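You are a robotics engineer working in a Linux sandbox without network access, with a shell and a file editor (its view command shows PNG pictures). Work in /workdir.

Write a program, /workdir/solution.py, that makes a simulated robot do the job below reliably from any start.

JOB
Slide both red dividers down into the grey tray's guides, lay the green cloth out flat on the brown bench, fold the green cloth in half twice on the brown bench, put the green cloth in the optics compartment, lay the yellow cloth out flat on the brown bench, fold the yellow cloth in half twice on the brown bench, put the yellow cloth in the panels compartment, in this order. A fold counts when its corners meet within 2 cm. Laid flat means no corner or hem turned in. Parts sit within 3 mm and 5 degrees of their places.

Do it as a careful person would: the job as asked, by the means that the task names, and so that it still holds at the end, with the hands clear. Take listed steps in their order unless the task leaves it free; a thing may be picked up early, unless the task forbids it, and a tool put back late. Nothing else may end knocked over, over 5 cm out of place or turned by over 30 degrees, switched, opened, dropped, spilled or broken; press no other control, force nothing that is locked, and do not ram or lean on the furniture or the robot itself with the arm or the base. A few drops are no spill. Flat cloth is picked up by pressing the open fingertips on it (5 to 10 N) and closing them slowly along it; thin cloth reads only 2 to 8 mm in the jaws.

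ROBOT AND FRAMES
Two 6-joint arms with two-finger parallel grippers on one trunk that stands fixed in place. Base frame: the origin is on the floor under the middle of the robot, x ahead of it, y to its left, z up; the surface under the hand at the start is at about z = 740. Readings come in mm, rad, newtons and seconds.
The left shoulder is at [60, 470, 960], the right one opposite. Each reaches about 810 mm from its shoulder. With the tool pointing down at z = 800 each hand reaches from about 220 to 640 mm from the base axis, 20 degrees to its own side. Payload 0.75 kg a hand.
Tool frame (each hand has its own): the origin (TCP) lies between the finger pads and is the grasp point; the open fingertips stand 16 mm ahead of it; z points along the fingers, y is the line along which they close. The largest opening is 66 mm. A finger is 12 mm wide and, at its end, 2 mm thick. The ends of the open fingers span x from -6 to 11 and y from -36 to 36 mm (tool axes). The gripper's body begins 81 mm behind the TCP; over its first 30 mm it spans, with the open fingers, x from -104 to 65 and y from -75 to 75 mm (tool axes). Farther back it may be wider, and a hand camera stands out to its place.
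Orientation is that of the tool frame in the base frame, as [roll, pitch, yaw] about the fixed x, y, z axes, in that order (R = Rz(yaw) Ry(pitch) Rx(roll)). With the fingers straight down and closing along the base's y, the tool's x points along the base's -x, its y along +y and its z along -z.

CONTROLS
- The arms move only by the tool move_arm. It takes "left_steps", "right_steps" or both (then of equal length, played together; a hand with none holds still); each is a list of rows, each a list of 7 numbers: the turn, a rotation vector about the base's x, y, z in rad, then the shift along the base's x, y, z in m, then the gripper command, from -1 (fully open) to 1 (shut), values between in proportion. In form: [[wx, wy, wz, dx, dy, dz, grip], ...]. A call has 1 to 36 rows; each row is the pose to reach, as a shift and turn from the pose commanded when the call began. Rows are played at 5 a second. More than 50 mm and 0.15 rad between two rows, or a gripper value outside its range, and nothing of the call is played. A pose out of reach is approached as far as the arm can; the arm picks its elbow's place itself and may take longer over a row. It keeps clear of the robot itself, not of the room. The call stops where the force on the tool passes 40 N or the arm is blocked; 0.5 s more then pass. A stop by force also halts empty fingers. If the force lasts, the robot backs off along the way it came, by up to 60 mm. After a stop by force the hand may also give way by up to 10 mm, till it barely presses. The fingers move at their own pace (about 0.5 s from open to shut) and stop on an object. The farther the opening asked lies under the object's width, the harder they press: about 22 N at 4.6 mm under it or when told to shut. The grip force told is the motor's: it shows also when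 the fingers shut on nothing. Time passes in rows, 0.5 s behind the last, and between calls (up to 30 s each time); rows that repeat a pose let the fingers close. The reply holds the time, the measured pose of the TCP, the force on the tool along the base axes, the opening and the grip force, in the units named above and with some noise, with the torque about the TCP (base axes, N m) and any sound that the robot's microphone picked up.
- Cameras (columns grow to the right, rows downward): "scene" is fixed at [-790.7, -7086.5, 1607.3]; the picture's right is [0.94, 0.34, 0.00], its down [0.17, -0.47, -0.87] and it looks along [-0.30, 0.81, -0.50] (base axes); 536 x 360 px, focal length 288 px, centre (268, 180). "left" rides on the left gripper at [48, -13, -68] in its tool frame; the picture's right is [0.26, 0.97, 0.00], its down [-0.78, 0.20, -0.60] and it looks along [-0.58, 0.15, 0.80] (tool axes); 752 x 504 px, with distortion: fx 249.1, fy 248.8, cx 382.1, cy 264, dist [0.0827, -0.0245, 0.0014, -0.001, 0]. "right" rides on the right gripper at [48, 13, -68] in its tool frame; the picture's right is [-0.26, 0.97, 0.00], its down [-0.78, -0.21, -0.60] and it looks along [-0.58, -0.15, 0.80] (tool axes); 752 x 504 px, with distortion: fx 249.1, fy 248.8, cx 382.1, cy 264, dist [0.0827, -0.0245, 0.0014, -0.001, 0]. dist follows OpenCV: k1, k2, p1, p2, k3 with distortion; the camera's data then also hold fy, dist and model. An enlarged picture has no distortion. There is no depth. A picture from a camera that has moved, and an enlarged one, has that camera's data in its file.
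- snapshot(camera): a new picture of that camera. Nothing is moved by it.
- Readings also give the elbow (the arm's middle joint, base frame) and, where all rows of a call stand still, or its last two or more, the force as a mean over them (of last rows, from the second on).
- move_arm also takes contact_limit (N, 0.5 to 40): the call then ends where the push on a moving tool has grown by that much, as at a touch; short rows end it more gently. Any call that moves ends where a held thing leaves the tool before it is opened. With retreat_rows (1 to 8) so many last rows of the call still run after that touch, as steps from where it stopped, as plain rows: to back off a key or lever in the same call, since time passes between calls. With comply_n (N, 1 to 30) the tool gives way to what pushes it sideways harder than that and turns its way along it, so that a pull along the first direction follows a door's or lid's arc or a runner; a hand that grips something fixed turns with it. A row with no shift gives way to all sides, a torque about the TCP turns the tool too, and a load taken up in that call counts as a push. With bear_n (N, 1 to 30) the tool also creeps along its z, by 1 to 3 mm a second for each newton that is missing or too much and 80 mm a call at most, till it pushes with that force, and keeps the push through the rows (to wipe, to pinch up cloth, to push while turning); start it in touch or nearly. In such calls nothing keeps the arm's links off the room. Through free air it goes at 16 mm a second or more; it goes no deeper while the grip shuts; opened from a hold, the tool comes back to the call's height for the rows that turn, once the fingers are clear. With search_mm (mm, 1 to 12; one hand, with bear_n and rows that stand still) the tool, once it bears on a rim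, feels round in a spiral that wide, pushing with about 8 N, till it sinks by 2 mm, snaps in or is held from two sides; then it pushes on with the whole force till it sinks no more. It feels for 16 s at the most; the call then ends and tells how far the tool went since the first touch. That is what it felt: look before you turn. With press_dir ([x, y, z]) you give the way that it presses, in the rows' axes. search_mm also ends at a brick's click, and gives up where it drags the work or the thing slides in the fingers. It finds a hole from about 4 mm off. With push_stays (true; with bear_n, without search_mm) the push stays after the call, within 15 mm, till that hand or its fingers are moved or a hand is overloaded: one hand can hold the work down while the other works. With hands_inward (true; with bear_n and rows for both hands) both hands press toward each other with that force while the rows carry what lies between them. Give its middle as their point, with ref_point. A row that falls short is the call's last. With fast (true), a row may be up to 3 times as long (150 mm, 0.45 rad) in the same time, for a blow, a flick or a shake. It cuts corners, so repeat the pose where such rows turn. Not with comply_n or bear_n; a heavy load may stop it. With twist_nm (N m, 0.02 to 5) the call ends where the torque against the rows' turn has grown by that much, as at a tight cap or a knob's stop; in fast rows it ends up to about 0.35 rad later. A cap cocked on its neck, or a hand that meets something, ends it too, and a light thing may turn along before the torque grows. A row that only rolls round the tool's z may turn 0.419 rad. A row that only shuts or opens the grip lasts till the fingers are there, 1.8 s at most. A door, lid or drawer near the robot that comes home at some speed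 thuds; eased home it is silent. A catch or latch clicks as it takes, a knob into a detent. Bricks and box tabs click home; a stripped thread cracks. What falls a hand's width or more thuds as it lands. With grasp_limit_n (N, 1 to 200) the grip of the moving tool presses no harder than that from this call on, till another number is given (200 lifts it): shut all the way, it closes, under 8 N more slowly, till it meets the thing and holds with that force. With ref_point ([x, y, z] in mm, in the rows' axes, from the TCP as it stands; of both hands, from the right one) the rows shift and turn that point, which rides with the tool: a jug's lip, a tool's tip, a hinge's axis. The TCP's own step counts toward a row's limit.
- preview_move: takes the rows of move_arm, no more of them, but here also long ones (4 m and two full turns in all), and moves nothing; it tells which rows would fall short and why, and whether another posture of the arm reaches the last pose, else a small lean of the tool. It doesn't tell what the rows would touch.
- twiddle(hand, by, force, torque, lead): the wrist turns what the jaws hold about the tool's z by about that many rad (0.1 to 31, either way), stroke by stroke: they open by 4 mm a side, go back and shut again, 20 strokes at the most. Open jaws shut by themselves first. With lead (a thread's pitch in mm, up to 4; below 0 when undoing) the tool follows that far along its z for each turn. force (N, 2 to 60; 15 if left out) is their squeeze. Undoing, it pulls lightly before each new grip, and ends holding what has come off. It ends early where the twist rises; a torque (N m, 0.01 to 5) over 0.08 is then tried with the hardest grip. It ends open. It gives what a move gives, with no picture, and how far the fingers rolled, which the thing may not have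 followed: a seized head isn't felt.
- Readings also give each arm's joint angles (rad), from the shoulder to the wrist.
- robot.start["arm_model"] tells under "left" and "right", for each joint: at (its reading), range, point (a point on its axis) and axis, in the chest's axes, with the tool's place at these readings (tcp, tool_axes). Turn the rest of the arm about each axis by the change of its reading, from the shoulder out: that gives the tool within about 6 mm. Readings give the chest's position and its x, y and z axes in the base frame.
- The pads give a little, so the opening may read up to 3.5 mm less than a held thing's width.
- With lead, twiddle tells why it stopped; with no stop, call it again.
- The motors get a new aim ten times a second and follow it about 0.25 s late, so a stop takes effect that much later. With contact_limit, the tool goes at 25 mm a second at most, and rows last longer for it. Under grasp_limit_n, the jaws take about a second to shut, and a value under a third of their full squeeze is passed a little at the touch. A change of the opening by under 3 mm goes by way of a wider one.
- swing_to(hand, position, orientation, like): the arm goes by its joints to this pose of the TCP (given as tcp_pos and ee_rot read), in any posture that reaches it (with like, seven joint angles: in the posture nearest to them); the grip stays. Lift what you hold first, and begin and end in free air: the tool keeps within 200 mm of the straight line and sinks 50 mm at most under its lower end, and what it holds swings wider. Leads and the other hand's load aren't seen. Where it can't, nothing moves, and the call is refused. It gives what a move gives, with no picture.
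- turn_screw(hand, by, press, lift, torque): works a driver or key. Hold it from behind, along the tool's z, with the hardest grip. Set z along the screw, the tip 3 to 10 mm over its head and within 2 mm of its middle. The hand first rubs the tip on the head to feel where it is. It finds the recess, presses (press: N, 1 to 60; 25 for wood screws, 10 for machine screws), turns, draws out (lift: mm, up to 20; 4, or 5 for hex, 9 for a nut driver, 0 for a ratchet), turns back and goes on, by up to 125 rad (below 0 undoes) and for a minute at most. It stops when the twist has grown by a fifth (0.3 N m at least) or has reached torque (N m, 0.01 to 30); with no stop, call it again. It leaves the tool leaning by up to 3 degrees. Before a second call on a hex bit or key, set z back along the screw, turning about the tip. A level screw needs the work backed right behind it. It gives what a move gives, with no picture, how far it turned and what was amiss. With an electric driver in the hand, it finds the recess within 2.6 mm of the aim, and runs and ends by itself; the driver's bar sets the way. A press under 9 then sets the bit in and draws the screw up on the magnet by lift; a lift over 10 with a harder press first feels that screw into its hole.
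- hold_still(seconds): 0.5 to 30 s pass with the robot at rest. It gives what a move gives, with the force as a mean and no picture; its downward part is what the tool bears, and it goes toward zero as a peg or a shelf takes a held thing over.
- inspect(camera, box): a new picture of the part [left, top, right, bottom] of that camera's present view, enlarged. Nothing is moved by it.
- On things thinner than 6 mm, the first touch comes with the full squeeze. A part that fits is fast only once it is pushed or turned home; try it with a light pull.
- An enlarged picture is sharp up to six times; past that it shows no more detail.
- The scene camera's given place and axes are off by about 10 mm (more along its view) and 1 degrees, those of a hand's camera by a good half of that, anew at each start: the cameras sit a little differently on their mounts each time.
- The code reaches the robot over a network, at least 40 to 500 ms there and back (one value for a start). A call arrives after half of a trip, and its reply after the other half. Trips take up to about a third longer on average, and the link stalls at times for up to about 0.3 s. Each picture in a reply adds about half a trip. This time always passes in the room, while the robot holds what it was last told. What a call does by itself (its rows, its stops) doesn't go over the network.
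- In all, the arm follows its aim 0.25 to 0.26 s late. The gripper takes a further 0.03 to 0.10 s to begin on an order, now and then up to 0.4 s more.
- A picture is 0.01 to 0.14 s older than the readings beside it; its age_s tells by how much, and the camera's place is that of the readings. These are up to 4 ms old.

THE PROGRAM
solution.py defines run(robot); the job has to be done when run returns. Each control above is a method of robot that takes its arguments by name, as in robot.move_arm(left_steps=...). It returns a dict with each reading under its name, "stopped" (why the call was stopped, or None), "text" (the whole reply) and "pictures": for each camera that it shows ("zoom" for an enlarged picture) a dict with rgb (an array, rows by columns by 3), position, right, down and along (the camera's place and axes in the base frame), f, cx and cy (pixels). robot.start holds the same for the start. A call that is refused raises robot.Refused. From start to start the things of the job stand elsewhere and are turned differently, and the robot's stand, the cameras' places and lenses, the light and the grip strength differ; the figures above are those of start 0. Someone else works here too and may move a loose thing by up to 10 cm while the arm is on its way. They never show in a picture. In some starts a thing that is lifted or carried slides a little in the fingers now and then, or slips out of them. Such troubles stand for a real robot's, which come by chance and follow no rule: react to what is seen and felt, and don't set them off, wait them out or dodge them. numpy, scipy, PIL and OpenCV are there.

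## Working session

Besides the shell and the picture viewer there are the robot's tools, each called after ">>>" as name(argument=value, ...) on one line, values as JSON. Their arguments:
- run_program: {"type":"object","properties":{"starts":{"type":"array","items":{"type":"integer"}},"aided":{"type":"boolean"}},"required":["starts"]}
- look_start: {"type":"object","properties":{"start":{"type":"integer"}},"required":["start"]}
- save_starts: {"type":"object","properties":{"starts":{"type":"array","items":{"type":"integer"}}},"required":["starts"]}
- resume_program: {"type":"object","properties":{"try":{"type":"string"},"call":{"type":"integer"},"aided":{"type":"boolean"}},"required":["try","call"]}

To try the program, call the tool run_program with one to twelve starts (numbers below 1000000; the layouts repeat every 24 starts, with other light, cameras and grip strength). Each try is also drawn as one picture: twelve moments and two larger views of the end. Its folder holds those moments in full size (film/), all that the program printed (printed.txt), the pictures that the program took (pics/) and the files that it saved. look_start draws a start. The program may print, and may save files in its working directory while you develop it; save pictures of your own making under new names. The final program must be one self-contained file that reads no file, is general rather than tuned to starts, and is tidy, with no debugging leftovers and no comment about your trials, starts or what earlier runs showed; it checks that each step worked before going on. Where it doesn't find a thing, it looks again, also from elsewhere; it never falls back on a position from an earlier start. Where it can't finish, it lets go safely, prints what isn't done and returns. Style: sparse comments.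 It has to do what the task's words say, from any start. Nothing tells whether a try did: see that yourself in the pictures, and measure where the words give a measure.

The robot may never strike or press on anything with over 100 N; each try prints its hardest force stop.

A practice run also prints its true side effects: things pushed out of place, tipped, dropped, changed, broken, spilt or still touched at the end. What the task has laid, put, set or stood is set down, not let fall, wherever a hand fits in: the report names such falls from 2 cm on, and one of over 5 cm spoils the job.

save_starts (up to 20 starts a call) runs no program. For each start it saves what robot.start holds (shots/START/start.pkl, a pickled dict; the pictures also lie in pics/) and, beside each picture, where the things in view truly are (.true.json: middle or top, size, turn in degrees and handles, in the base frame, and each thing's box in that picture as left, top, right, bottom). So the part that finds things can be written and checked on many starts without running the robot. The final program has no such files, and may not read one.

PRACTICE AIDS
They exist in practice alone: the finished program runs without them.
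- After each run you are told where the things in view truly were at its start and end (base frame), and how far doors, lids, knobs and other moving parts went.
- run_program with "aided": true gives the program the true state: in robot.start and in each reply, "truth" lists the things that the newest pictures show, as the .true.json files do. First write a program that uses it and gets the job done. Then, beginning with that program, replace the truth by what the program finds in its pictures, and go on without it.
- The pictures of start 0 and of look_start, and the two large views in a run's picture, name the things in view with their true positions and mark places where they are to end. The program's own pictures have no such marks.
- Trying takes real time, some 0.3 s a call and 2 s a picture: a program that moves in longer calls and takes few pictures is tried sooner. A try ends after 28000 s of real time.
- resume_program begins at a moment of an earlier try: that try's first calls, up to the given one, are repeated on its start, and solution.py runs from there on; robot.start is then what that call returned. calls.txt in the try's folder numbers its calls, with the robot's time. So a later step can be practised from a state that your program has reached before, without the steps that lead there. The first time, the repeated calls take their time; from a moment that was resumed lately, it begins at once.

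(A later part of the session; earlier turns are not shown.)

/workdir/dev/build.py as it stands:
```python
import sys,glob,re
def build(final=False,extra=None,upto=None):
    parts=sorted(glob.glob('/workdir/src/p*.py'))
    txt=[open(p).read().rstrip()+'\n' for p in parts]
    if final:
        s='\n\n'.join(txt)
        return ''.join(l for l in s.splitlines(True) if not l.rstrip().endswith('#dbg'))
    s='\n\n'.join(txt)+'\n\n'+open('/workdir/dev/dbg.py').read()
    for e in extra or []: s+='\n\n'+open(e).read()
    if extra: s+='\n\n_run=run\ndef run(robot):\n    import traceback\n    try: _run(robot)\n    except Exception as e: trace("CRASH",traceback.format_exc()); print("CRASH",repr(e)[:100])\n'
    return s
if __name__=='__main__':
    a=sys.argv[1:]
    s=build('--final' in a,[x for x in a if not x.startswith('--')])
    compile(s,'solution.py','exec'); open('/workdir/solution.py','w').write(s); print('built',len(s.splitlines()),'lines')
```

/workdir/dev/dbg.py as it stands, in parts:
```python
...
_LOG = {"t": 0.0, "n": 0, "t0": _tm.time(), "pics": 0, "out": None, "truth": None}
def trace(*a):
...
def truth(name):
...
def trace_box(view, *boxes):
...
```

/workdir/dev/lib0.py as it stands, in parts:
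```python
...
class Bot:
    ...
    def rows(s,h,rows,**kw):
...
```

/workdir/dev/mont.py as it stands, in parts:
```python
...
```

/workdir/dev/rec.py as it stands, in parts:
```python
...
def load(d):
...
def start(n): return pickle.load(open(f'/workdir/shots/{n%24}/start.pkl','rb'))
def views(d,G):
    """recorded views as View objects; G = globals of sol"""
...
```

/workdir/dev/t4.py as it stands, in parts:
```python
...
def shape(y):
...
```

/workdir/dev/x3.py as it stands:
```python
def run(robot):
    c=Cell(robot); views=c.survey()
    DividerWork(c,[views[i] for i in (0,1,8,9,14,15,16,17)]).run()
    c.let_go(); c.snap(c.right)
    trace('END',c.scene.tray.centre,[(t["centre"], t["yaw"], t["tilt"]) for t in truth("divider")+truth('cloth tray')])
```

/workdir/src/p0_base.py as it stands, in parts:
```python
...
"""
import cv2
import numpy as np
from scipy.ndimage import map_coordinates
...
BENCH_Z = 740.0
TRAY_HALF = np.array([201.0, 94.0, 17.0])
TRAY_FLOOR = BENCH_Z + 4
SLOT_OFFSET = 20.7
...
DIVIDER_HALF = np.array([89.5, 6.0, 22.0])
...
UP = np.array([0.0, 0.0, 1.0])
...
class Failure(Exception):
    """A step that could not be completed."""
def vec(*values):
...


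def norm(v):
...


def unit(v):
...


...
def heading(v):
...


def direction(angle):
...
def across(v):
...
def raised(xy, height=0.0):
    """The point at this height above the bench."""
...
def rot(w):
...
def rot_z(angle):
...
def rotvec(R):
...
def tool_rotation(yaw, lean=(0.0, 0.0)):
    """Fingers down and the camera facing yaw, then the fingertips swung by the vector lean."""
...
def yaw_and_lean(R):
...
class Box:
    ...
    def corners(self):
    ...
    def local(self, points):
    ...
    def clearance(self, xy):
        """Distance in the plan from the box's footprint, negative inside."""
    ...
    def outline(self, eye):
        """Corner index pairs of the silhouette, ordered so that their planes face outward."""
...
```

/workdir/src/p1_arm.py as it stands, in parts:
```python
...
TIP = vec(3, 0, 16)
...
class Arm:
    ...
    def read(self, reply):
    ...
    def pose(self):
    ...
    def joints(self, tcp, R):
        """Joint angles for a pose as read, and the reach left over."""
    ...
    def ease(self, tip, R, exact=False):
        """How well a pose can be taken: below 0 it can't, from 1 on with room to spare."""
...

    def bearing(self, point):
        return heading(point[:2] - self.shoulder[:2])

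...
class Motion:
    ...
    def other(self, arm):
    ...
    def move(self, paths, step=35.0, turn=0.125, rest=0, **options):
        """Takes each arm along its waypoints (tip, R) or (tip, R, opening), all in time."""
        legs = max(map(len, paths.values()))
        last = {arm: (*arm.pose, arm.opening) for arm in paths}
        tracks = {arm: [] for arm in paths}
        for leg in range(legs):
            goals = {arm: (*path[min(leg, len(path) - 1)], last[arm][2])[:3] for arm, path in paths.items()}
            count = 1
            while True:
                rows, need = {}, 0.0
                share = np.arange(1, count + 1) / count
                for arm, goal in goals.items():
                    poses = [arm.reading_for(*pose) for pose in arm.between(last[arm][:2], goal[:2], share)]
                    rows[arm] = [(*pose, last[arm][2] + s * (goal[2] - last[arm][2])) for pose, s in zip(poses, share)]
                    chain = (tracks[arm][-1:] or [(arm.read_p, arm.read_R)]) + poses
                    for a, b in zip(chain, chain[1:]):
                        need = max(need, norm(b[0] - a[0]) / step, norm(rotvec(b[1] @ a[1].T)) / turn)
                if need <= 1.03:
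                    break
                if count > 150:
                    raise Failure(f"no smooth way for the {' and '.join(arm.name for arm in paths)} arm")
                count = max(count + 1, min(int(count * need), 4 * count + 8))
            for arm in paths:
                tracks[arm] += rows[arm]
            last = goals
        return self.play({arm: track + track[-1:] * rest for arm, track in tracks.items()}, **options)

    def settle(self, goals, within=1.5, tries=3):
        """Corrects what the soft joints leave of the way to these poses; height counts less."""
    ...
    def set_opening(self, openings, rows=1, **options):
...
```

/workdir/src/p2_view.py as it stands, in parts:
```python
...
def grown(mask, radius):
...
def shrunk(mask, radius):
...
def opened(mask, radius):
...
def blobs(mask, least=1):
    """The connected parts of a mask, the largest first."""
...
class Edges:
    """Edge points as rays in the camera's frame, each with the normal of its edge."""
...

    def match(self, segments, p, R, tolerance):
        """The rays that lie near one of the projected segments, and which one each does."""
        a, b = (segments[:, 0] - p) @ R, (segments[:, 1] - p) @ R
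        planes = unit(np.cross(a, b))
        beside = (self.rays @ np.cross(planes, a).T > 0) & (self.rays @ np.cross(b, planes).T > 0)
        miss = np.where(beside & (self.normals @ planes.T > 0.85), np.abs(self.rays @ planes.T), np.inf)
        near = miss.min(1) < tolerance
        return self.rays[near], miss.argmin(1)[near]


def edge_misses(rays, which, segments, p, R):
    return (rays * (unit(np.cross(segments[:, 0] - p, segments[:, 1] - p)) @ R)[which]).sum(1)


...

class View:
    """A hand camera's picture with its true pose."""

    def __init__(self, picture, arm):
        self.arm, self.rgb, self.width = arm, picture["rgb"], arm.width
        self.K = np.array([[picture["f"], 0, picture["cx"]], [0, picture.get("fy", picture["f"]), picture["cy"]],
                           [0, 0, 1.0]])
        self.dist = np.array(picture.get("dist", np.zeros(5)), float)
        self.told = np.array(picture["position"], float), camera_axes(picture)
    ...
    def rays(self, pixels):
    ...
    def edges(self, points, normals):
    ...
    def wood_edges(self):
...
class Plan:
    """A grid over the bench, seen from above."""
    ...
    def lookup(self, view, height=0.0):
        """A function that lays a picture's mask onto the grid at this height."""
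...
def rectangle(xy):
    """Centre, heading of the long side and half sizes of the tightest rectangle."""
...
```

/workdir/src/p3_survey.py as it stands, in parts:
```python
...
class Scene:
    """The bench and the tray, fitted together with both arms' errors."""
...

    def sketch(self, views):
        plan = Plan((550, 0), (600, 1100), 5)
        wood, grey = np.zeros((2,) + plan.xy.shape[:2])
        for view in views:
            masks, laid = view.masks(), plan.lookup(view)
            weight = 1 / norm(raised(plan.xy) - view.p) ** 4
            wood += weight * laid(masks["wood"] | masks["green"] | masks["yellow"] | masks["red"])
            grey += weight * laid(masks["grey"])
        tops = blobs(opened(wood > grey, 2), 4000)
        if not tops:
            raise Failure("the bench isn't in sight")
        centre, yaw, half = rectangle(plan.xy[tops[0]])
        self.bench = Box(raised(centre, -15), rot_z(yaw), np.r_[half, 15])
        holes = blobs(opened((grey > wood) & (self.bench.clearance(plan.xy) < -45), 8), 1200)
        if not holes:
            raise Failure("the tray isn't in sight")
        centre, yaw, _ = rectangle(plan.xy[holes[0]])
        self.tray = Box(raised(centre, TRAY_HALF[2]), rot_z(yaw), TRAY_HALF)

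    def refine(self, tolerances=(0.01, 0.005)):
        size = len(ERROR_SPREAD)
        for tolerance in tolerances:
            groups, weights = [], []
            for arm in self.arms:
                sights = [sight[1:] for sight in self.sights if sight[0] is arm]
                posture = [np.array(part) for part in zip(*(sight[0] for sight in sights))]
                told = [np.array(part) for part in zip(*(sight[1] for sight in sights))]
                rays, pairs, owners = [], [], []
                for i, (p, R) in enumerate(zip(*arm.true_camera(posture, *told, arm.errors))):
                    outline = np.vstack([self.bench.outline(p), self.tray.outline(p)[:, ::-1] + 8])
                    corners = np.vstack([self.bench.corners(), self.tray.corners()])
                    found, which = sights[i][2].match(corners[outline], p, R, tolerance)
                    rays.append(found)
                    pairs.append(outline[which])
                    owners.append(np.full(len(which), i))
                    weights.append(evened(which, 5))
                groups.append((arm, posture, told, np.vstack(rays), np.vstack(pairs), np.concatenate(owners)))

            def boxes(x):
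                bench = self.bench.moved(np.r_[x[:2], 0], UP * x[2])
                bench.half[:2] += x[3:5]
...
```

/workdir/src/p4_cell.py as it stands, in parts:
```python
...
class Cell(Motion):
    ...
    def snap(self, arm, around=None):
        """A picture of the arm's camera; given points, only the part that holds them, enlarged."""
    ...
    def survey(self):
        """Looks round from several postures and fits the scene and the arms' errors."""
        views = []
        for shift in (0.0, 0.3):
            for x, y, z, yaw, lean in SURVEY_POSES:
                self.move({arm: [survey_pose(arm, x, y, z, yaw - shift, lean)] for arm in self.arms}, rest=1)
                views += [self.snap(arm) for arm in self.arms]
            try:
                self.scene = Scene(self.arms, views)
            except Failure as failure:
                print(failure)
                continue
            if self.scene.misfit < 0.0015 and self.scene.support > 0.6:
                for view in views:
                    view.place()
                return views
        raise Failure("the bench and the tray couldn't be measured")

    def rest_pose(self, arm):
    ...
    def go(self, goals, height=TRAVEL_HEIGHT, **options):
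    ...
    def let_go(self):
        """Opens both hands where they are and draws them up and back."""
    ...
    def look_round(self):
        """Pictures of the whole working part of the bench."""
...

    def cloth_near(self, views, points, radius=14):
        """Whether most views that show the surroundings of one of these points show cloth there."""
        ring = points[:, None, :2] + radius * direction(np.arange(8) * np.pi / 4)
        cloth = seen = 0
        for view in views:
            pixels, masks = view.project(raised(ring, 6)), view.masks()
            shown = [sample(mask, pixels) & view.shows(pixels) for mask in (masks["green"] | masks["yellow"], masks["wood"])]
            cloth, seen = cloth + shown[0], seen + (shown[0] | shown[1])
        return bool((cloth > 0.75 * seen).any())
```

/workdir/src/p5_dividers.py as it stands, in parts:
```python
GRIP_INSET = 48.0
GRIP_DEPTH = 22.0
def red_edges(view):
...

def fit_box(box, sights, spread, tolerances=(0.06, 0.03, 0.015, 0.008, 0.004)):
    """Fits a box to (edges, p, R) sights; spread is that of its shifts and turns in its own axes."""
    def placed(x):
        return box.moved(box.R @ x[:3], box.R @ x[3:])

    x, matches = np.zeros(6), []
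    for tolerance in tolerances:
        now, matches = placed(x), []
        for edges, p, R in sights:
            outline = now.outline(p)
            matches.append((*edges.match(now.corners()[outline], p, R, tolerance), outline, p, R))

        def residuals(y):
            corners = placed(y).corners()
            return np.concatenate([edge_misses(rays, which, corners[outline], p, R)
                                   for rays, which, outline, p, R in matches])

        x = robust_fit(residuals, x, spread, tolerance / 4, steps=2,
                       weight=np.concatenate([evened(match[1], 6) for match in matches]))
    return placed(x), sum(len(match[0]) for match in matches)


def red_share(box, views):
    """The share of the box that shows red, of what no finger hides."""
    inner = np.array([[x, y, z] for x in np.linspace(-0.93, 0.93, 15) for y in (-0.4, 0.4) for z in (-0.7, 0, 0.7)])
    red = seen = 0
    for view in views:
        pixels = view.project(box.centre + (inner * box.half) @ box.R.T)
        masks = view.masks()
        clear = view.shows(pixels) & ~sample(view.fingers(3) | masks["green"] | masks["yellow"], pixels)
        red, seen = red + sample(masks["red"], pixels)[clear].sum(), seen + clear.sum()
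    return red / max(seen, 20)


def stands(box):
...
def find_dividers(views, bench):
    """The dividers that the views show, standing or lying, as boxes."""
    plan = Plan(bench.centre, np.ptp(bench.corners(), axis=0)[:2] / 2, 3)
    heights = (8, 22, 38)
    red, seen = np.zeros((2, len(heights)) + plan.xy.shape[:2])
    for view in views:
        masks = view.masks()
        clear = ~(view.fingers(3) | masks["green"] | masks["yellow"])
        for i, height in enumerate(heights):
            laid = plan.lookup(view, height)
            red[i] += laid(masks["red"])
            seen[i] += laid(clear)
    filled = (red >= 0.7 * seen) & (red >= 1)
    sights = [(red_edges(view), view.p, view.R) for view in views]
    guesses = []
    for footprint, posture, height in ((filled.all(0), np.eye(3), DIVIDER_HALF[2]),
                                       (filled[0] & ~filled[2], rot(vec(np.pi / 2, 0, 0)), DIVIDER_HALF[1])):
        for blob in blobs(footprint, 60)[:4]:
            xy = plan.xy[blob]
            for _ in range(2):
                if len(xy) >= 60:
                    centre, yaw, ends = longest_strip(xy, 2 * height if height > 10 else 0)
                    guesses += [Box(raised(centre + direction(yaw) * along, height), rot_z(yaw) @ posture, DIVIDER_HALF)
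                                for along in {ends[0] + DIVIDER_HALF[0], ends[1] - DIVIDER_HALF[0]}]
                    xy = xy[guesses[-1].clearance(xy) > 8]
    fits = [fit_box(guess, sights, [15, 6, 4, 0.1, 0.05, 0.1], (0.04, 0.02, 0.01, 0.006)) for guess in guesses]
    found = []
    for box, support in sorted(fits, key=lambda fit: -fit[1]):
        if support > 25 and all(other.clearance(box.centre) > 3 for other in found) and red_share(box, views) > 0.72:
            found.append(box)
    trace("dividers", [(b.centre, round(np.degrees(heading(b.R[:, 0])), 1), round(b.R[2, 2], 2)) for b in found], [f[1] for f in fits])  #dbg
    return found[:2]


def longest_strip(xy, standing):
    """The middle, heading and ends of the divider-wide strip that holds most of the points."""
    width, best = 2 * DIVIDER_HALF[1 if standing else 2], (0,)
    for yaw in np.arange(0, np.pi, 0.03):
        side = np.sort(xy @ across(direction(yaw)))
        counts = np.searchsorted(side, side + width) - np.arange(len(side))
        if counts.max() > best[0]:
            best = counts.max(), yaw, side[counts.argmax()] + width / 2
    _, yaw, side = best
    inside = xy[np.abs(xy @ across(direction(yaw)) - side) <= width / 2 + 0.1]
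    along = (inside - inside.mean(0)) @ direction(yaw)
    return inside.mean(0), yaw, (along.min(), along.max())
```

```bash
cd /workdir && grep -v refit runs/014_start0/out.txt | grep -n -E "FAIL|released|grasp|STOP|TEXT|dividers" | cut -c1-230 | head -24; echo; grep -v refit runs/014_start16/out.txt | cut -c1-200 | sed -n '3,200p' | grep -E "FAIL|released|grasp|STOP|TEXT|dividers|lowered" | head -40
```

```text
4:[33s c27 r41] dividers [(array([331.19, -15.72, 764.14]), np.float64(86.1), np.float64(1.0)), (array([436.6 ,  32.64, 762.6 ]), np.float64(125.4), np.float64(1.0))] [504, 504, 207, 207]
5:[42s c31 r51] grasp right 11.5 [-0.97 -0.3  -1.45] [0. 0.] [-40.74   0.    -0.  ]
25:[83s c71 r100] released 3.74 [([439.0, 32.0, 762.0], -54.0, 0), ([545.0, -259.0, 766.0], 90.0, 0)]
26:[88s c75 r104] grasp right 11.5 [-0.38  0.27  1.  ] [0. 0.] [-41.17   0.     0.  ]
48:[137s c127 r157] FAIL the divider doesn't go into its guides
49:[153s c141 r172] dividers [(array([ 546.11, -259.6 ,  764.39]), np.float64(91.4), np.float64(1.0)), (array([ 561.89, -263.38,  741.77]), np.float64(89.8), np.float64(-0.4)), (array([437.05,  32.01, 761.92]), np.float64(125.8), 
50:[163s c145 r179] grasp right 11.5 [ 0.48 -0.55 -2.14] [0. 0.] [77.24  0.   -0.  ]
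51:[165s c147 r181] FAIL the divider isn't in the fingers
52:[182s c161 r206] dividers [(array([ 547.86, -264.88,  780.37]), np.float64(93.7), np.float64(0.98)), (array([ 564.91, -271.46,  758.44]), np.float64(93.6), np.float64(-0.34)), (array([436.71,  32.17, 762.72]), np.float64(125.8)
53:[192s c165 r212] grasp right 11.5 [ 0.01 -0.18 -2.11] [0. 0.] [70.24  0.   -0.  ]
75:[231s c206 r253] FAIL the divider doesn't go into its guides
76:[248s c220 r271] dividers [(array([ 548.51, -260.62,  779.95]), np.float64(87.1), np.float64(0.98)), (array([ 564.3 , -258.27,  759.89]), np.float64(86.5), np.float64(-0.31)), (array([436.85,  31.86, 762.4 ]), np.float64(125.8)
77:[258s c225 r278] grasp right 11.5 [-1.42 -0.35 -2.42] [0. 0.] [-69.6   0.    0. ]
101:[304s c273 r321] FAIL the divider doesn't go into its guides
102:[320s c287 r336] dividers [(array([ 531.34, -233.27,  764.61]), np.float64(96.1), np.float64(-0.11)), (array([436.8 ,  32.26, 761.9 ]), np.float64(125.8), np.float64(1.0))] [240, 305, 275, 338, 219, 219, 440, 441]
103:[328s c291 r342] grasp right 11.5 [-0.54 -0.81 -3.  ] [0.07 0.24] [-41.64   0.    -0.  ]
104:[329s c292 r342] TEXT right hand out of reach, approached as far as the arm can: row 2 (row 2: joint 2 at its end (1 is at the shoulder); short by 4.0 mm and 0.052 rad)
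136:[385s c347 r400] FAIL the divider doesn't go into its guides
137:[400s c361 r416] dividers [(array([ 547.04, -261.2 ,  762.  ]), np.float64(90.7), np.float64(1.0)), (array([ 562.41, -261.69,  740.08]), np.float64(89.9), np.float64(-0.43)), (array([ 570.15, -447.47,  751.57]), np.float64(86.
138:[408s c365 r421] grasp right 11.5 [-0.57 -0.39 -0.38] [0. 0.] [-42.38  -0.     0.  ]
160:[453s c412 r477] FAIL the divider doesn't go into its guides
161:[469s c426 r494] dividers [(array([ 548.39, -258.3 ,  762.02]), np.float64(90.8), np.float64(1.0)), (array([ 563.48, -258.25,  740.68]), np.float64(89.8), np.float64(-0.43)), (array([ 569.96, -447.  ,  752.01]), np.float64(86.
162:[477s c430 r499] grasp right 11.5 [-0.32 -0.78 -2.5 ] [0. 0.] [-41.37   0.     0.  ]
174:[503s c457 r527] released 7.66 [([548.0, -260.0, 762.0], -91.0, 0), ([560.0, -441.0, 766.0], 90.0, 90)]

[42s c27 r48] dividers [(array([652.18, 102.51, 760.91]), np.float64(144.2), np.float64(1.0)), (array([418.96, -35.67, 760.8 ]), np.float64(82.3), np.float64(1.0))] [508, 508, 167, 169, 208, 205, 37, 
[54s c31 r57] grasp right 11.2 [-1.3  -0.92 -2.2 ] [0. 0.] [-39.32  -0.     0.  ]
[69s c42 r74] lowered [-0.57 -0.17  0.7 ] 0.39 [ 1.6  0.8 -0.4]
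[71s c44 r78] lowered [ 0.68  0.16 -2.01] 4.59 [-0.4 -1.2  2.4]
[80s c51 r90] lowered [ 0.45  3.43 -1.5 ] 0.25 [-3.3  0.4  0.3]
[83s c53 r93] lowered [ 1.19  2.05 -2.45] 4.96 [-3.  -0.1  2.5]
[92s c60 r103] lowered [-1.5   2.17 -8.26] 7.13 [ 1.1  0.  -0.6]
[101s c67 r111] lowered [-0.28  1.29  9.29] 0.33 [-5.2 -3.5 15.3]
[114s c77 r124] lowered [ 0.81 -1.48 10.86] 0.46 [-1.2 -0.8 14. ]
[116s c78 r126] FAIL the divider doesn't go into its guides
[136s c92 r147] dividers [(array([ 550.87, -256.62,  780.6 ]), np.float64(90.9), np.float64(0.99)), (array([652.  , 102.41, 761.2 ]), np.float64(144.3), np.float64(1.0)), (array([ 566.72, -262.49,  76
[146s c96 r153] grasp right 11.2 [-0.86 -0.92 -3.06] [0. 0.] [-41.2   0.    0. ]
[156s c105 r162] lowered [ 0.3   0.2  10.93] 0.5 [-4.  -2.5 14.8]
[164s c112 r170] lowered [ 0.45 -1.55 10.87] 0.42 [-3.4 -1.7 13.1]
[173s c119 r179] lowered [1.92 1.15 5.36] 9.14 [0.7 0.6 2.1]
[185s c129 r191] lowered [ 0.47 -1.85 10.82] 0.18 [-3.  -1.5 13.5]
[194s c136 r200] lowered [ 0.3  -1.67 10.62] 0.2 [-2.4  0.2 13.3]
[196s c137 r202] FAIL the divider doesn't go into its guides
[216s c151 r221] dividers [(array([ 552.21, -262.55,  780.35]), np.float64(92.4), np.float64(0.98)), (array([652.15, 102.42, 761.06]), np.float64(144.3), np.float64(1.0)), (array([ 569.43, -267.19,  7
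[226s c155 r228] grasp right 11.2 [ 0.87 -0.27 -0.74] [0. 0.] [-40.91  -0.     0.  ]
[238s c166 r240] lowered [ 0.56 -2.11 10.62] 0.51 [-3.4 -2.1 14. ]
[247s c173 r248] lowered [ 0.78 -1.95 10.99] 0.34 [-1.8 -0.6 14.2]
[259s c183 r260] lowered [ 2.02 -3.99  9.96] 0.41 [1.1 1.  4.1]
[272s c193 r272] lowered [-0.73 -1.18 10.71] 0.65 [-2.5 -1.3  8.9]
[281s c200 r280] lowered [-0.22  0.81 10.99] 0.6 [-6.4 -2.1 14.4]
[283s c201 r282] FAIL the divider doesn't go into its guides
[303s c215 r300] dividers [(array([ 549.76, -257.26,  764.3 ]), np.float64(91.1), np.float64(1.0)), (array([652.03, 102.31, 761.28]), np.float64(144.3), np.float64(1.0)), (array([ 565.13, -265.33,  74
[312s c219 r305] grasp right 11.2 [ 0.18 -0.05  0.53] [0. 0.] [-41.19   0.    -0.  ]
[322s c227 r314] lowered [-0.89 -0.16 11.06] 0.51 [-5.7 -0.3 12.9]
[334s c237 r324] lowered [ 0.55 -2.84 10.9 ] 0.24 [-4.5 -2.2 14.2]
[345s c246 r335] lowered [-0.17 -1.13 10.91] 0.34 [-3.1  1.2 15.7]
[354s c253 r343] lowered [ 0.57  0.17 10.79] 0.46 [-4.5 -1.2 17. ]
[363s c260 r351] lowered [-0.04  0.37 10.82] 0.58 [-6.6 -2.1 15.7]
[365s c261 r353] FAIL the divider doesn't go into its guides
[384s c275 r371] dividers [(array([ 549.91, -257.29,  764.31]), np.float64(90.9), np.float64(1.0)), (array([651.92, 102.37, 761.43]), np.float64(144.3), np.float64(1.0)), (array([ 565.1 , -262.88,  74
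[395s c279 r378] grasp right 11.2 [0.27 0.06 1.29] [0. 0.] [-41.01  -0.    -0.  ]
[404s c287 r388] lowered [ 0.01 -1.47 10.89] 0.19 [-1.6 -0.3 14.2]
[416s c297 r400] lowered [ 1.84 -2.23 11.02] 0.36 [-1.3  0.2 10.2]
[429s c307 r411] lowered [ 1.77 -3.24  9.82] 0.98 [-0.5  0.3  4. ]
[441s c317 r422] lowered [ 0.98 -2.83 11.04] 0.41 [-1.1  0.7  8.4]
```

```bash
cd /workdir && python3 dev/mont.py 3 660 runs/014_start0/d_00{29,35,41,58,67,71}_box.jpg
```

```text
(no output)
```

View /tmp/a.png

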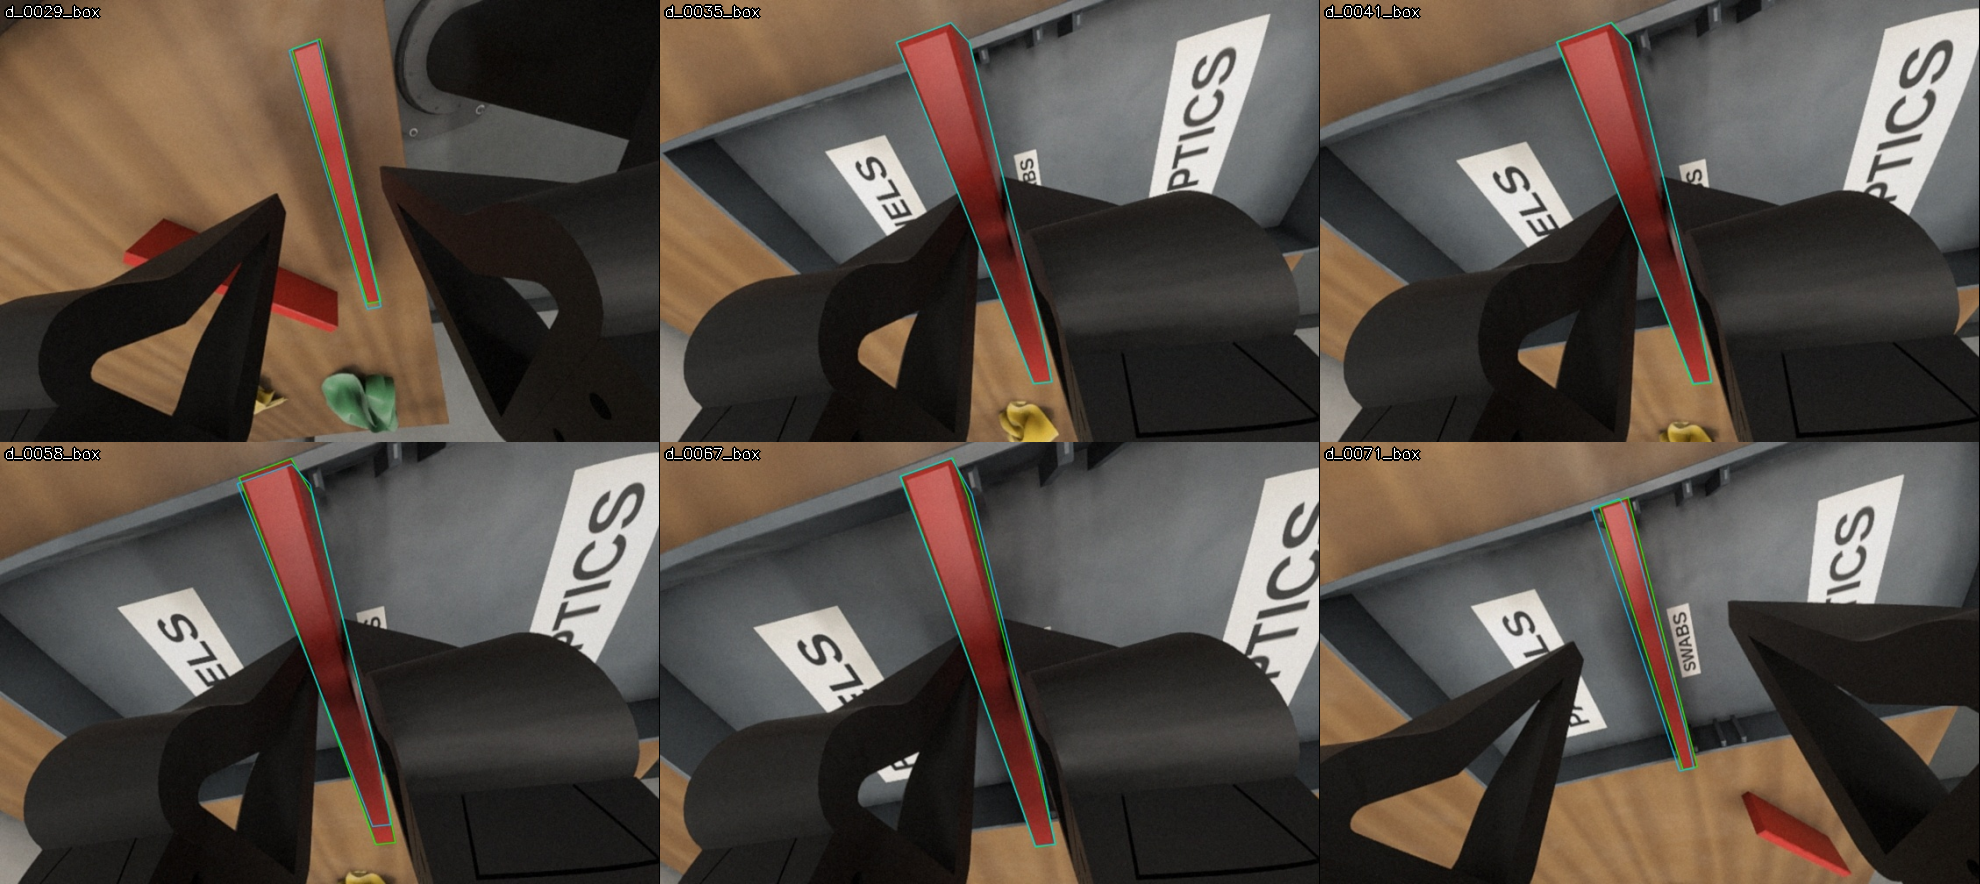

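```bash
cd /workdir/dev && python3 - <<'E'
from rec import *
np.set_printoptions(precision=2,suppress=True,linewidth=200)
R=load('014_start0'); last=None
for i,r in enumerate(R):
    if r[0]=='view':
        t=[(x['centre'],x['yaw']) for x in r[5] if x['name']=='cloth tray']
        if t and t!=last: print(r[1],t); last=t
n=0
for r in R:
    if r[0] in('reply','view'): n+=1
    if 288<=n<=296 and r[0]=='reply': print(n,r[1]['right_tcp_pos'],r[1]['right_ee_rot'],r[1]['right_joint angles'],r[1]['right_wrist_force'],[l for l in r[1]['text'].splitlines() if 'reach' in l])
print(start(0)['arm_model']['right']['range'])
E
grep -v refit ../runs/014_start0/out.txt | sed -n '103,110p' | cut -c1-250
```

```text
2 [([527.0, -260.0, 757.0], -90.0)]
67 [([525.0, -260.0, 757.0], -90.0)]
147 [([522.0, -261.0, 757.0], -90.0)]
295 [([538.0, -440.0, 757.0], -91.0)]
302 [([538.0, -442.0, 757.0], -91.0)]
307 [([538.0, -445.0, 757.0], -91.0)]
314 [([538.0, -446.0, 757.0], -91.0)]
288 [465.0, -8.0, 831.2] [-2.948, 0.176, -0.857] [0.801, 0.951, 0.0, 0.826, 0.169, 1.159, -1.52] [0.2, 0.9, -0.2] []
290 [464.4, -9.3, 775.7] [-2.958, 0.178, -0.867] [0.799, 1.031, 0.0, 0.859, 0.18, 1.058, -1.532] [0.2, 0.6, 0.5] []
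291 [464.7, -9.9, 773.4] [-2.964, 0.174, -0.867] [0.799, 1.038, 0.0, 0.853, 0.175, 1.061, -1.531] [-0.7, 0.5, 4.0] []
292 [462.5, -8.1, 776.2] [-3.101, 0.183, -0.858] [0.796, 1.223, 0.0, 0.459, 0.182, 1.405, -1.51] [-4.0, -3.8, -0.6] ['right hand out of reach, approached as far as the arm can: row 2 (row 2: joint 2 at its end (1 is at the shoulder); short by 4.0 mm and 0.052 rad)']
294 [546.5, -299.8, 819.3] [3.086, 0.208, -1.517] [0.253, 0.735, 0.0, 1.279, 0.234, 1.152, -1.477] [3.7, 3.9, -1.1] []
296 [550.5, -299.9, 816.6] [3.119, 0.193, -1.524] [0.26, 0.728, 0.0, 1.295, 0.216, 1.107, -1.457] [4.6, 3.7, -2.3] []
[[-3.05433, 3.05433], [-1.81514, 1.22173], [0.0, 0.0], [0.03491, 3.10669], [-3.05433, 3.05433], [-1.8326, 2.19911], [-3.05433, 3.05433]]
[328s c291 r342] grasp right 11.5 [-0.54 -0.81 -3.  ] [0.07 0.24] [-41.64   0.    -0.  ]
[329s c292 r342] TEXT right hand out of reach, approached as far as the arm can: row 2 (row 2: joint 2 at its end (1 is at the shoulder); short by 4.0 mm and 0.052 rad)
[329s c293 r343] held [-41.     0.19   0.77] world [432.6   29.79 764.16] [ -2.39  -3.97 126.14] [([436.0, 31.0, 764.0], -54.0, 3), ([530.0, -234.0, 768.0], 98.0, 90)]
[332s c295 r347] held [-40.99   0.19   1.  ] world [ 542.83 -258.17  805.64] [ 2.14  0.88 90.45] [([544.0, -258.0, 806.0], -90.0, 2), ([553.0, -435.0, 772.0], 96.0, 90)]
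[337s c300 r351] over [ 0.84  0.19 33.65]
[339s c302 r353] held [-40.9    0.27   0.34] world [ 548.84 -258.9   787.37] [-1.11 -0.52 90.03] [([550.0, -258.0, 787.0], -90.0, 1), ([556.0, -437.0, 766.0], 93.0, 90)]
[339s c302 r353] lowered [ 0.99 -1.99  2.37] 1.31 [0.8 4.5 0.7]
[341s c304 r356] held [-47.98  -0.07   3.02] world [ 545.58 -252.03  763.48] [ 0.23  1.03 89.77] [([547.0, -259.0, 765.0], -90.0, 1), ([557.0, -437.0, 766.0], 93.0, 91)]
```

```bash
cd /workdir && python3 - <<'E'
s=open('/workdir/src/p1_arm.py').read()
s=s.replace('''            for arm in paths:
                tracks[arm] += rows[arm]
''','''            for arm in paths:
                if not all(arm.within_reach(*row[:2]) for row in rows[arm][min(2, count - 1):]):
                    raise Failure(f"the way is out of the {arm.name} arm's reach")
                tracks[arm] += rows[arm]
''')
s=s.replace('''    def bearing(self''','''    def within_reach(self, p, R):
        q, spare = self.joints(p, R)
        return spare > -2 and (q > self.limits[:, 0]).all() and (q < self.limits[:, 1]).all()

    def bearing(self''')
open('/workdir/src/p1_arm.py','w').write(s)

s=open('/workdir/src/p5_dividers.py').read()
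a=s.index('def fit_box'); b=s.index('def red_share')
fit=s[a:b]; s=s[:a]+s[b:]
fit=fit.replace("def fit_box(box, sights, spread, tolerances=(0.06, 0.03, 0.015, 0.008, 0.004)):","def fit_box(box, sights, spread, tolerances, hollow=False):")
fit=fit.replace('''shifts and turns in its own axes."""''','''shifts and turns in its own axes.

    With hollow, the edges are those of the background, and face into the box.
    """''')
fit=fit.replace("outline = now.outline(p)\n","outline = now.outline(p)[:, ::-1 if hollow else 1]\n")
fit=fit.replace("return placed(x), sum(len(match[0]) for match in matches)","return placed(x), np.concatenate([np.bincount(match[1], minlength=6) for match in matches])")
a=s.index('    guesses = []'); b=s.index('def longest_strip')
s=s[:a]+'''    found = []
    flat = rot(vec(np.pi / 2, 0, 0))
    for footprint, posture, height in ((filled[:3].all(0), np.eye(3), 22), (filled[0], flat, 7), (filled[2], flat, 40),
                                       (filled[2:].all(0), np.eye(3), 50), (filled[1], flat, 24)):
        for blob in blobs(footprint, 60)[:4]:
            xy = plan.xy[blob]
            for _ in range(2):
                if len(xy) < 60 or len(found) == 2:
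                    break
                centre, yaw, ends = longest_strip(xy, 2 * np.abs(posture[1]) @ DIVIDER_HALF)
                guesses = [Box(raised(centre + direction(yaw) * along, height), rot_z(yaw) @ posture, DIVIDER_HALF)
                           for along in (ends[0] + DIVIDER_HALF[0], ends[1] - DIVIDER_HALF[0])]
                box, support = max((fit_box(guess, sights, [15, 6, 6, 0.2, 0.1, 0.1], (0.06, 0.03, 0.015, 0.008, 0.005))
                                    for guess in guesses), key=lambda fit: fit[1].sum())
                trace("candidate", height, box.centre, box.R[2], support.sum(), red_share(box, views), explained(box, sights))  #dbg
                if support.sum() > 40 and red_share(box, views) > 0.8 and explained(box, sights) > 0.6:
                    found.append(box)
                    sights = [(edges.without(box.corners()[box.outline(p)], p, R, 0.012), p, R) for edges, p, R in sights]
                xy = xy[guesses[0].clearance(xy) > 8]
    trace("dividers", [(b.centre, round(np.degrees(heading(b.R[:, 0])), 1), round(b.R[2, 2], 2)) for b in found])  #dbg
    return found


def explained(box, sights):
    """The share of the edge points round a box that lie right on its outline."""
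    counts = [sum(len(edges.match(box.corners()[box.outline(p)], p, R, tolerance)[0]) for edges, p, R in sights)
              for tolerance in (0.005, 0.04)]
    return counts[0] / max(counts[1], 1)


'''+s[b:]
s=s.replace("heights = (8, 22, 38)","heights = (8, 22, 38, 55)")
s=s.replace("def longest_strip(xy, standing):","def longest_strip(xy, width):").replace("the divider-wide strip that","the strip of this width that")
s=s.replace("    width, best = 2 * DIVIDER_HALF[1 if standing else 2], (0,)\n","    best = (0,)\n")
open('/workdir/src/p5_dividers.py','w').write(s)

s=open('/workdir/src/p2_view.py').read()
a=s.index('    def match(self'); b=s.index('def edge_misses')
s=s[:a]+'''    def misses(self, segments, p, R):
        a, b = (segments[:, 0] - p) @ R, (segments[:, 1] - p) @ R
        planes = unit(np.cross(a, b))
        beside = (self.rays @ np.cross(planes, a).T > 0) & (self.rays @ np.cross(b, planes).T > 0)
        return np.where(beside & (self.normals @ planes.T > 0.85), np.abs(self.rays @ planes.T), np.inf)

    def match(self, segments, p, R, tolerance):
        """The rays that lie near one of the projected segments, and which one each does."""
        misses = self.misses(segments, p, R)
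        near = misses.min(1) < tolerance
        return self.rays[near], misses.argmin(1)[near]

    def without(self, segments, p, R, tolerance):
        far = self.misses(segments, p, R).min(1) >= tolerance
        return Edges(self.rays[far], self.normals[far])


'''+s[b:]
s=s.replace("class View:",fit+"class View:")
open('/workdir/src/p2_view.py','w').write(s)

s=open('/workdir/src/p3_survey.py').read()
a=s.index('    def sketch(self'); b=s.index('    def refine(self')
s=s[:a]+'''    def sketch(self, views):
        plan = Plan((550, 0), (600, 1100), 5)
        wood, grey = self.surfaces(plan, views)
        tops = blobs(opened(wood > grey, 2), 4000)
        if not tops:
            raise Failure("the bench isn't in sight")
        centre, yaw, half = rectangle(plan.xy[tops[0]])
        self.bench = Box(raised(centre, -15), rot_z(yaw), np.r_[half, 15])
        self.tray = self.sketch_tray(views)

    @staticmethod
    def surfaces(plan, views):
        """Votes for bench and for grey on each cell, the nearer views counting more."""
        wood, grey = np.zeros((2,) + plan.xy.shape[:2])
        for view in views:
            masks, laid = view.masks(), plan.lookup(view)
            weight = 1 / norm(raised(plan.xy) - view.p) ** 4
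            wood += weight * laid(masks["wood"] | masks["green"] | masks["yellow"] | masks["red"])
            grey += weight * laid(masks["grey"])
        return wood, grey

    def sketch_tray(self, views):
        plan = Plan(self.bench.centre, np.ptp(self.bench.corners(), axis=0)[:2] / 2, 5)
        wood, grey = self.surfaces(plan, views)
        holes = blobs(shrunk(grown((grey > wood) & (self.bench.clearance(plan.xy) < -20), 3), 11), 300)
        if not holes:
            raise Failure("the tray isn't in sight")
        centre, yaw, _ = rectangle(plan.xy[np.any(holes[:1], axis=0)])
        return Box(raised(centre, TRAY_HALF[2]), rot_z(yaw), TRAY_HALF)

    def track_tray(self, views, guess=None):
        """Measures the tray anew, as it is loose; tells how far it has moved."""
        sights = [(view.wood_edges().without(self.bench.corners()[self.bench.outline(view.p)][:, ::1], view.p, view.R, 0.015),
                   view.p, view.R) for view in views]
        tray, support = fit_box(guess or self.tray, sights, [30, 30, 0.01, 1e-4, 1e-4, 0.1],
                                (0.3, 0.2, 0.12, 0.06, 0.03, 0.015, 0.008), hollow=True)
        share = support.sum() / max(sum(len(edges.rays) for edges, _, _ in sights), 1)
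        moved = norm(tray.corners() - self.tray.corners()).max()
        trace("tray", tray.centre, np.degrees(heading(tray.R[:, 0])), support, share, moved, [(t["centre"], t["yaw"]) for t in truth("cloth tray")])  #dbg
        if (support >= 4).sum() < 2 or share < 0.5:
            raise Failure("the tray isn't where it was")
        self.tray = tray
        return moved

'''+s[b:]
s=s.replace("[self.bench.outline(view.p)][:, ::1]","[self.bench.outline(view.p)]")
open('/workdir/src/p3_survey.py','w').write(s)
E
cat > src/p6_insert.py <<'E'
CARRY_HEIGHT = 57.0
GUIDE_HEIGHT = 29.0
# Steps into the guides: shift along, and place and depth of the leading lower edge; roll.
ENTRY = [(0, -4, 5, 0.27), (2.5, -4, 5.5, 0.27), (-2.5, -3.5, 6, 0.27), (0, -2, 6.5, 0.27), (0, 3.5, 9, 0.27),
         (0, 2, 13, 0.1), (0, 0, 16, 0)]


def in_hand(box, pose):
    return Box((box.centre - pose[0]) @ pose[1], pose[1].T @ box.R, box.half)


def in_world(held, pose):
    return Box(pose[0] + pose[1] @ held.centre, pose[1] @ held.R, held.half)


def hand_for(held, box):
    """The hand's pose that puts the held thing where this box is."""
    R = box.R @ held.R.T
    return box.centre - R @ held.centre, R


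def upright(xy, yaw, foot=0.0):
    return Box(raised(xy, foot + DIVIDER_HALF[2]), rot_z(yaw), DIVIDER_HALF)


def ends(box):
    return box.centre + np.outer([1, -1], box.R[:, 0]) * DIVIDER_HALF[0]


def gap_to(box, other):
    return min(norm(ends(box) - ends(other)).max(), norm(ends(box) - ends(other)[::-1]).max())


def in_guides(box, slot, height=2.5):
    """Whether a divider stands in this slot with neither end more than this above its seat."""
    along, aside, above = np.abs(slot.local(ends(box))).max(0)
    return stands(box) and along < DIVIDER_HALF[0] + 7 and aside < 8 and above < height


class DividerWork:
    def __init__(self, cell, views):
        self.cell, self.held = cell, None
        self.take_stock(views)

    def slot(self, side):
        tray = self.cell.scene.tray
        return upright(tray.centre + side * SLOT_OFFSET * tray.R[:, 0], heading(tray.R[:, 1]), TRAY_FLOOR - BENCH_Z)

    def take_stock(self, views):
        self.views = views
        found = find_dividers(views, self.cell.scene.bench)
        self.empty = [side for side in (1, -1) if not any(in_guides(box, self.slot(side), 3.5) for box in found)]
        self.loose = [box for box in found if not any(in_guides(box, self.slot(side), 3.5) for side in (1, -1))]

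    def run(self):
        for _ in range(10):
            try:
                if self.empty:
                    self.advance()
                if not self.empty:
                    return
            except Failure as failure:
                trace("FAIL", failure)  #dbg
                self.recover()
        raise Failure("the dividers aren't both in their guides")

    def recover(self):
        for arm in self.cell.arms:
            if self.held and arm.opening == 0 and arm.width > 7:
                self.cell.move({arm: [(raised(arm.tip, CARRY_HEIGHT + 25), arm.pose[1])]}, step=12)
                with suppress(Failure):
                    self.set_aside(arm)
        self.held = None
        self.cell.let_go()
        self.take_stock(self.cell.look_round())

    def advance(self):
        """Puts one divider in, or brings it to where the right hand can take it."""
        cell = self.cell
        for arm in (cell.right, cell.left):
            grips = [(grip[0], box) for box in self.loose if stands(box) for grip in [self.grip(arm, box)] if grip]
            if grips:
                break
        else:
            raise Failure("no divider can be taken")
        self.pick(arm, min(grips, key=lambda option: option[0])[1])
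        if arm is cell.right:
            self.insert(arm, self.empty[0])
        else:
            self.set_aside(arm)

    def grip(self, arm, box):
        """Cost, tip and orientation of the plainest way to take a standing divider, or None."""
        axis, options = unit(box.R[:2, 0]), []
        others = [other for other in self.loose if other is not box]
        if self.cell.scene.tray.clearance(box.centre) > -20:
            others.append(self.cell.scene.tray)
        for way in (axis, -axis):
            for inset in (GRIP_INSET, 32, 68, 88, 18):
                tip = box.centre - np.r_[way, 0] * (DIVIDER_HALF[0] - inset) + UP * (DIVIDER_HALF[2] - GRIP_DEPTH)
                fingers = tip[:2] + np.outer([-18, 18], across(way))
                room = min([other.clearance(fingers).min() for other in others] + [30])
                cost = abs(inset - GRIP_INSET) / 80 + max(0, 20 - room) / 8 + 2 * cloth_near(self.views, fingers)
                options += [(cost + abs(along) + 3 * abs(aside), tip, heading(way), along * way + aside * across(way))
                            for along in np.arange(-3, 4) * 0.15 for aside in np.arange(-3, 4) * 0.1
                            if abs(aside) < 0.25 or arm is self.cell.left]
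        for cost, tip, yaw, lean in sorted(options, key=lambda option: option[0]):
            R = tool_rotation(yaw, lean)
            if arm.ease(tip + 70 * UP, R) > 0 and min(arm.ease(tip + h * UP, R, exact=True) for h in (0, 70)) > 0.2:
                return cost, tip, R
        return None

    def refit(self, box, view, spread):
        found, support = fit_box(box, [(red_edges(view), view.p, view.R)], spread, (0.12, 0.06, 0.03, 0.015, 0.008, 0.004))
        share = red_share(found, [view])
        trace("refit", box.local(found.centre), np.degrees(rotvec(box.R.T @ found.R)), support, share)  #dbg
        trace_box(view, box, found)  #dbg
        if support.sum() < 30 or share < 0.8:
            raise Failure("the divider isn't where it should be")
        return found

    def pick(self, arm, box):
        cell = self.cell
        self.loose.remove(box)
        for _ in range(3):
            grip = self.grip(arm, box)
            if grip is None:
                raise Failure("the divider is out of reach")
            _, tip, R = grip
            cell.go({arm: (tip + 50 * UP, R, 44), cell.other(arm): cell.rest_pose(cell.other(arm))}, rest=1)
            before, box = box, self.refit(box, cell.snap(arm), [10, 10, 1.5, 0.01, 0.02, 0.1])
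            if gap_to(before, box) < 8:
                break
        tip = box.centre + box.R[:, 0] * box.local(tip)[0] + UP * (DIVIDER_HALF[2] - GRIP_DEPTH)
        if not cell.move({arm: [(tip + 30 * UP, R, 34), (tip, R)]}, step=12, rest=1):
            raise Failure("the fingers met something over the divider")
        cell.set_opening({arm: 0}, rows=3)
        trace("grasp", arm.name, arm.width, arm.tip - tip, yaw_and_lean(R)[1], box.local(tip))  #dbg
        if not 7 < arm.width < 16:
            raise Failure("the fingers missed the divider")
        held = in_hand(box, arm.pose)
        side, along = vec(0, np.sign(held.R[1, 1]), 0), unit(held.R[:, 0] * [1, 0, 1])
        self.held = Box(held.centre * [1, 0, 1], np.stack([along, side, np.cross(along, side)], 1), DIVIDER_HALF)
        lift = max(CARRY_HEIGHT + BENCH_Z - box.corners()[:, 2].min(), 20)
        cell.move({arm: [(tip + lift * UP, R)]}, step=14, rest=1)
        if self.check_hold(arm).corners()[:, 2].min() < BENCH_Z + 20:
            raise Failure("the divider didn't come up")

    def carry(self, arm, boxes, **options):
        return self.cell.move({arm: [hand_for(self.held, box) for box in boxes]}, rest=1, **options)

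    def check_hold(self, arm, view=None):
        """Measures how the divider sits in the fingers, and gives its place."""
        if arm.width < 7:
            raise Failure("the divider slipped out")
        view = view or self.cell.snap(arm)
        seen = self.refit(in_world(self.held, arm.pose), view, [8, 0.7, 6, 0.06, 0.12, 0.008])
        self.held = in_hand(seen, arm.pose)
        trace("held", self.held.centre, "world", seen.centre, np.degrees(rotvec(seen.R)), [(t["centre"], t["yaw"], t["tilt"]) for t in truth("divider")])  #dbg
        return seen

    def half_turn(self, arm, place):
        """No turn or a half turn of the place, whichever the hand takes better."""
        def merit(turn):
            tip, R = hand_for(self.held, place.moved(UP * CARRY_HEIGHT, turn))
            return 6 * min(arm.ease(tip, R), 0.6) - abs(arm.joints(tip - R @ TIP, R)[0][5] - arm.q[5]) / 2

        return max((0 * UP, np.pi * UP), key=merit)

    def insert(self, arm, side):
        cell = self.cell
        turn = self.half_turn(arm, self.slot(side))
        for _ in range(6):
            self.carry(arm, [self.slot(side).moved(UP * (CARRY_HEIGHT - 4), turn)], step=28)
            view = cell.snap(arm)
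            self.check_hold(arm, view)
            if cell.scene.track_tray([view]) < 10 and self.enter(arm, self.slot(side).moved(0, turn)):
                break
        else:
            raise Failure("the divider doesn't go into its guides")
        for _ in range(3):
            here = in_world(self.held, arm.pose)
            self.carry(arm, [upright(here.centre, heading(here.R[:, 0]), TRAY_FLOOR - BENCH_Z - 2)], step=5)
            if in_guides(self.check_hold(arm), self.slot(side), 1.8):
                break
        else:
            raise Failure("the divider doesn't reach the tray's floor")
        seen, view = self.release(arm, in_world(self.held, arm.pose))
        cell.scene.track_tray([view])
        trace("seated", self.slot(side).local(ends(seen)))  #dbg
        if not in_guides(seen, self.slot(side)):
            raise Failure("the divider didn't stay in its guides")
        self.empty.remove(side)

    def enter(self, arm, slot):
        """Dips one lower edge into the guides, slides it up to their ribs and rights the divider."""
        inward = np.sign((arm.shoulder - slot.centre) @ slot.R[:, 1])
        edge = DIVIDER_HALF * [0, inward, -1]

        def place(along, aside, depth, roll):
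            R = slot.R @ rot(vec(-inward * roll, 0, 0))
            return Box(slot.centre + slot.R @ (edge + [along, inward * aside, GUIDE_HEIGHT - depth]) - R @ edge, R, slot.half)

        over = place(0, ENTRY[0][1], -6, ENTRY[0][3])
        self.carry(arm, [over.moved(8 * UP), over], step=10, turn=0.08)
        self.cell.settle({arm: hand_for(self.held, over)}, within=1.3, tries=2)
        trace("over", over.local(in_world(self.held, arm.pose).centre))  #dbg
        free = self.carry(arm, [place(*step) for step in ENTRY], step=3.5, turn=0.05)
        trace("entered", slot.local(ends(in_world(self.held, arm.pose))), arm.force)  #dbg
        if in_guides(self.check_hold(arm), slot, GUIDE_HEIGHT - 5) and free:
            return True
        self.cell.move({arm: [(arm.tip + 28 * UP, arm.pose[1])]}, step=10)
        return False

    def release(self, arm, place):
        cell = self.cell
        cell.set_opening({arm: 28}, rows=2)
        cell.move({arm: [(arm.tip + 35 * UP, arm.pose[1]), (arm.tip + 75 * UP, arm.pose[1], 50)]}, step=18, rest=1)
        self.held, view = None, cell.snap(arm)
        return self.refit(place, view, [3, 3, 4, 0.03, 0.05, 0.03]), view

    def set_aside(self, arm):
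        """Stands the held divider on a free place that both hands reach."""
        cell, options = self.cell, []
        for x in range(300, 561, 20):
            for y in range(-120, 121, 20):
                for yaw in np.arange(-3, 3) * np.pi / 3 + np.pi / 2:
                    points = vec(x, y) + np.outer(np.linspace(-90, 90, 7), direction(yaw))
                    room = min([other.clearance(points).min() for other in self.loose + [cell.scene.tray]]
                               + [-cell.scene.bench.clearance(points).max(), 45])
                    far = norm(points[2:5] - cell.right.shoulder[:2]).min()
                    options.append((max(far, 560) - 6 * room + 20 * abs(np.cos(yaw)), yaw, points))
        for _, yaw, points in sorted(options, key=lambda option: option[0]):
            place = upright(points[3], yaw)
            if min(arm.ease(*hand_for(self.held, place.moved(UP * h))) for h in (0, CARRY_HEIGHT)) > 0.3 \
                    and not cloth_near(self.views, points):
                break
        else:
            raise Failure("there is no place for the divider")
        self.carry(arm, [place.moved(UP * CARRY_HEIGHT)], step=28)
        self.check_hold(arm)
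        self.carry(arm, [place.moved(UP * 10)], step=15)
        self.carry(arm, [place.moved(-UP * 2)], step=4)
        self.loose.append(self.release(arm, place)[0])
E
python3 - <<'E'
s=open('/workdir/src/p4_cell.py').read()
a=s.index("    def cloth_near(self"); body=s[a:]; s=s[:a].rstrip()+"\n"
s=s.replace('''            views += [self.snap(arm) for arm in self.arms]
        return views
''','''            views += [self.snap(arm) for arm in self.arms]
        self.scene.track_tray(views, self.scene.sketch_tray(views))
        return views
''')
open('/workdir/src/p4_cell.py','w').write(s)
body=''.join(l[4:] if l.startswith('    ') else l for l in body.splitlines(True)).replace("self, ","")
s=open('/workdir/src/p5_dividers.py').read()
open('/workdir/src/p5_dividers.py','w').write(s.rstrip()+"\n\n\n"+body)
s=open('/workdir/src/p0_base.py').read()
s=s.replace("import cv2\n","from contextlib import suppress\n\nimport cv2\n")
open('/workdir/src/p0_base.py','w').write(s)
E
python3 dev/build.py dev/x3.py; cd dev; cat > t7.py <<'E'
import os; os.environ['TRACE']='/tmp/tr.txt'; open('/tmp/tr.txt','w')
from sol import *
from rec import *
V=views('014_start0',globals())
S=Scene.__new__(Scene); S.bench=Box([633.07,50.54,725],rot_z(-1.5708),[600.5,349.5,15]); S.tray=Box([526.15,-259.91,757],np.eye(3),TRAY_HALF)
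for lo,hi in ((128,141),(148,161),(274,287),(348,361)):
    W=[v for v in V if lo<v.id<=hi]; _LOG['truth']=W[-1].truth
    t=_tm.time(); find_dividers(W,S.bench); trace(_tm.time()-t,[(t['centre'],t['yaw'],t['tilt']) for t in truth('divider')]); S.track_tray(W,S.sketch_tray(W))
S.tray=Box([526.15,-259.91,757],np.eye(3),TRAY_HALF)
for v in V:
    if v.id in (35,44,54,71,79,89): _LOG['truth']=v.truth; S.track_tray([v])
E
python3 t7.py; cut -c1-220 /tmp/tr.txt
```

```text
built 1271 linesTraceback (most recent call last):
  File "/workdir/dev/t7.py", line 7, in <module>
    W=[v for v in V if lo<v.id<=hi]; _LOG['truth']=W[-1].truth
                                     ^^^^
NameError: name '_LOG' is not defined
```

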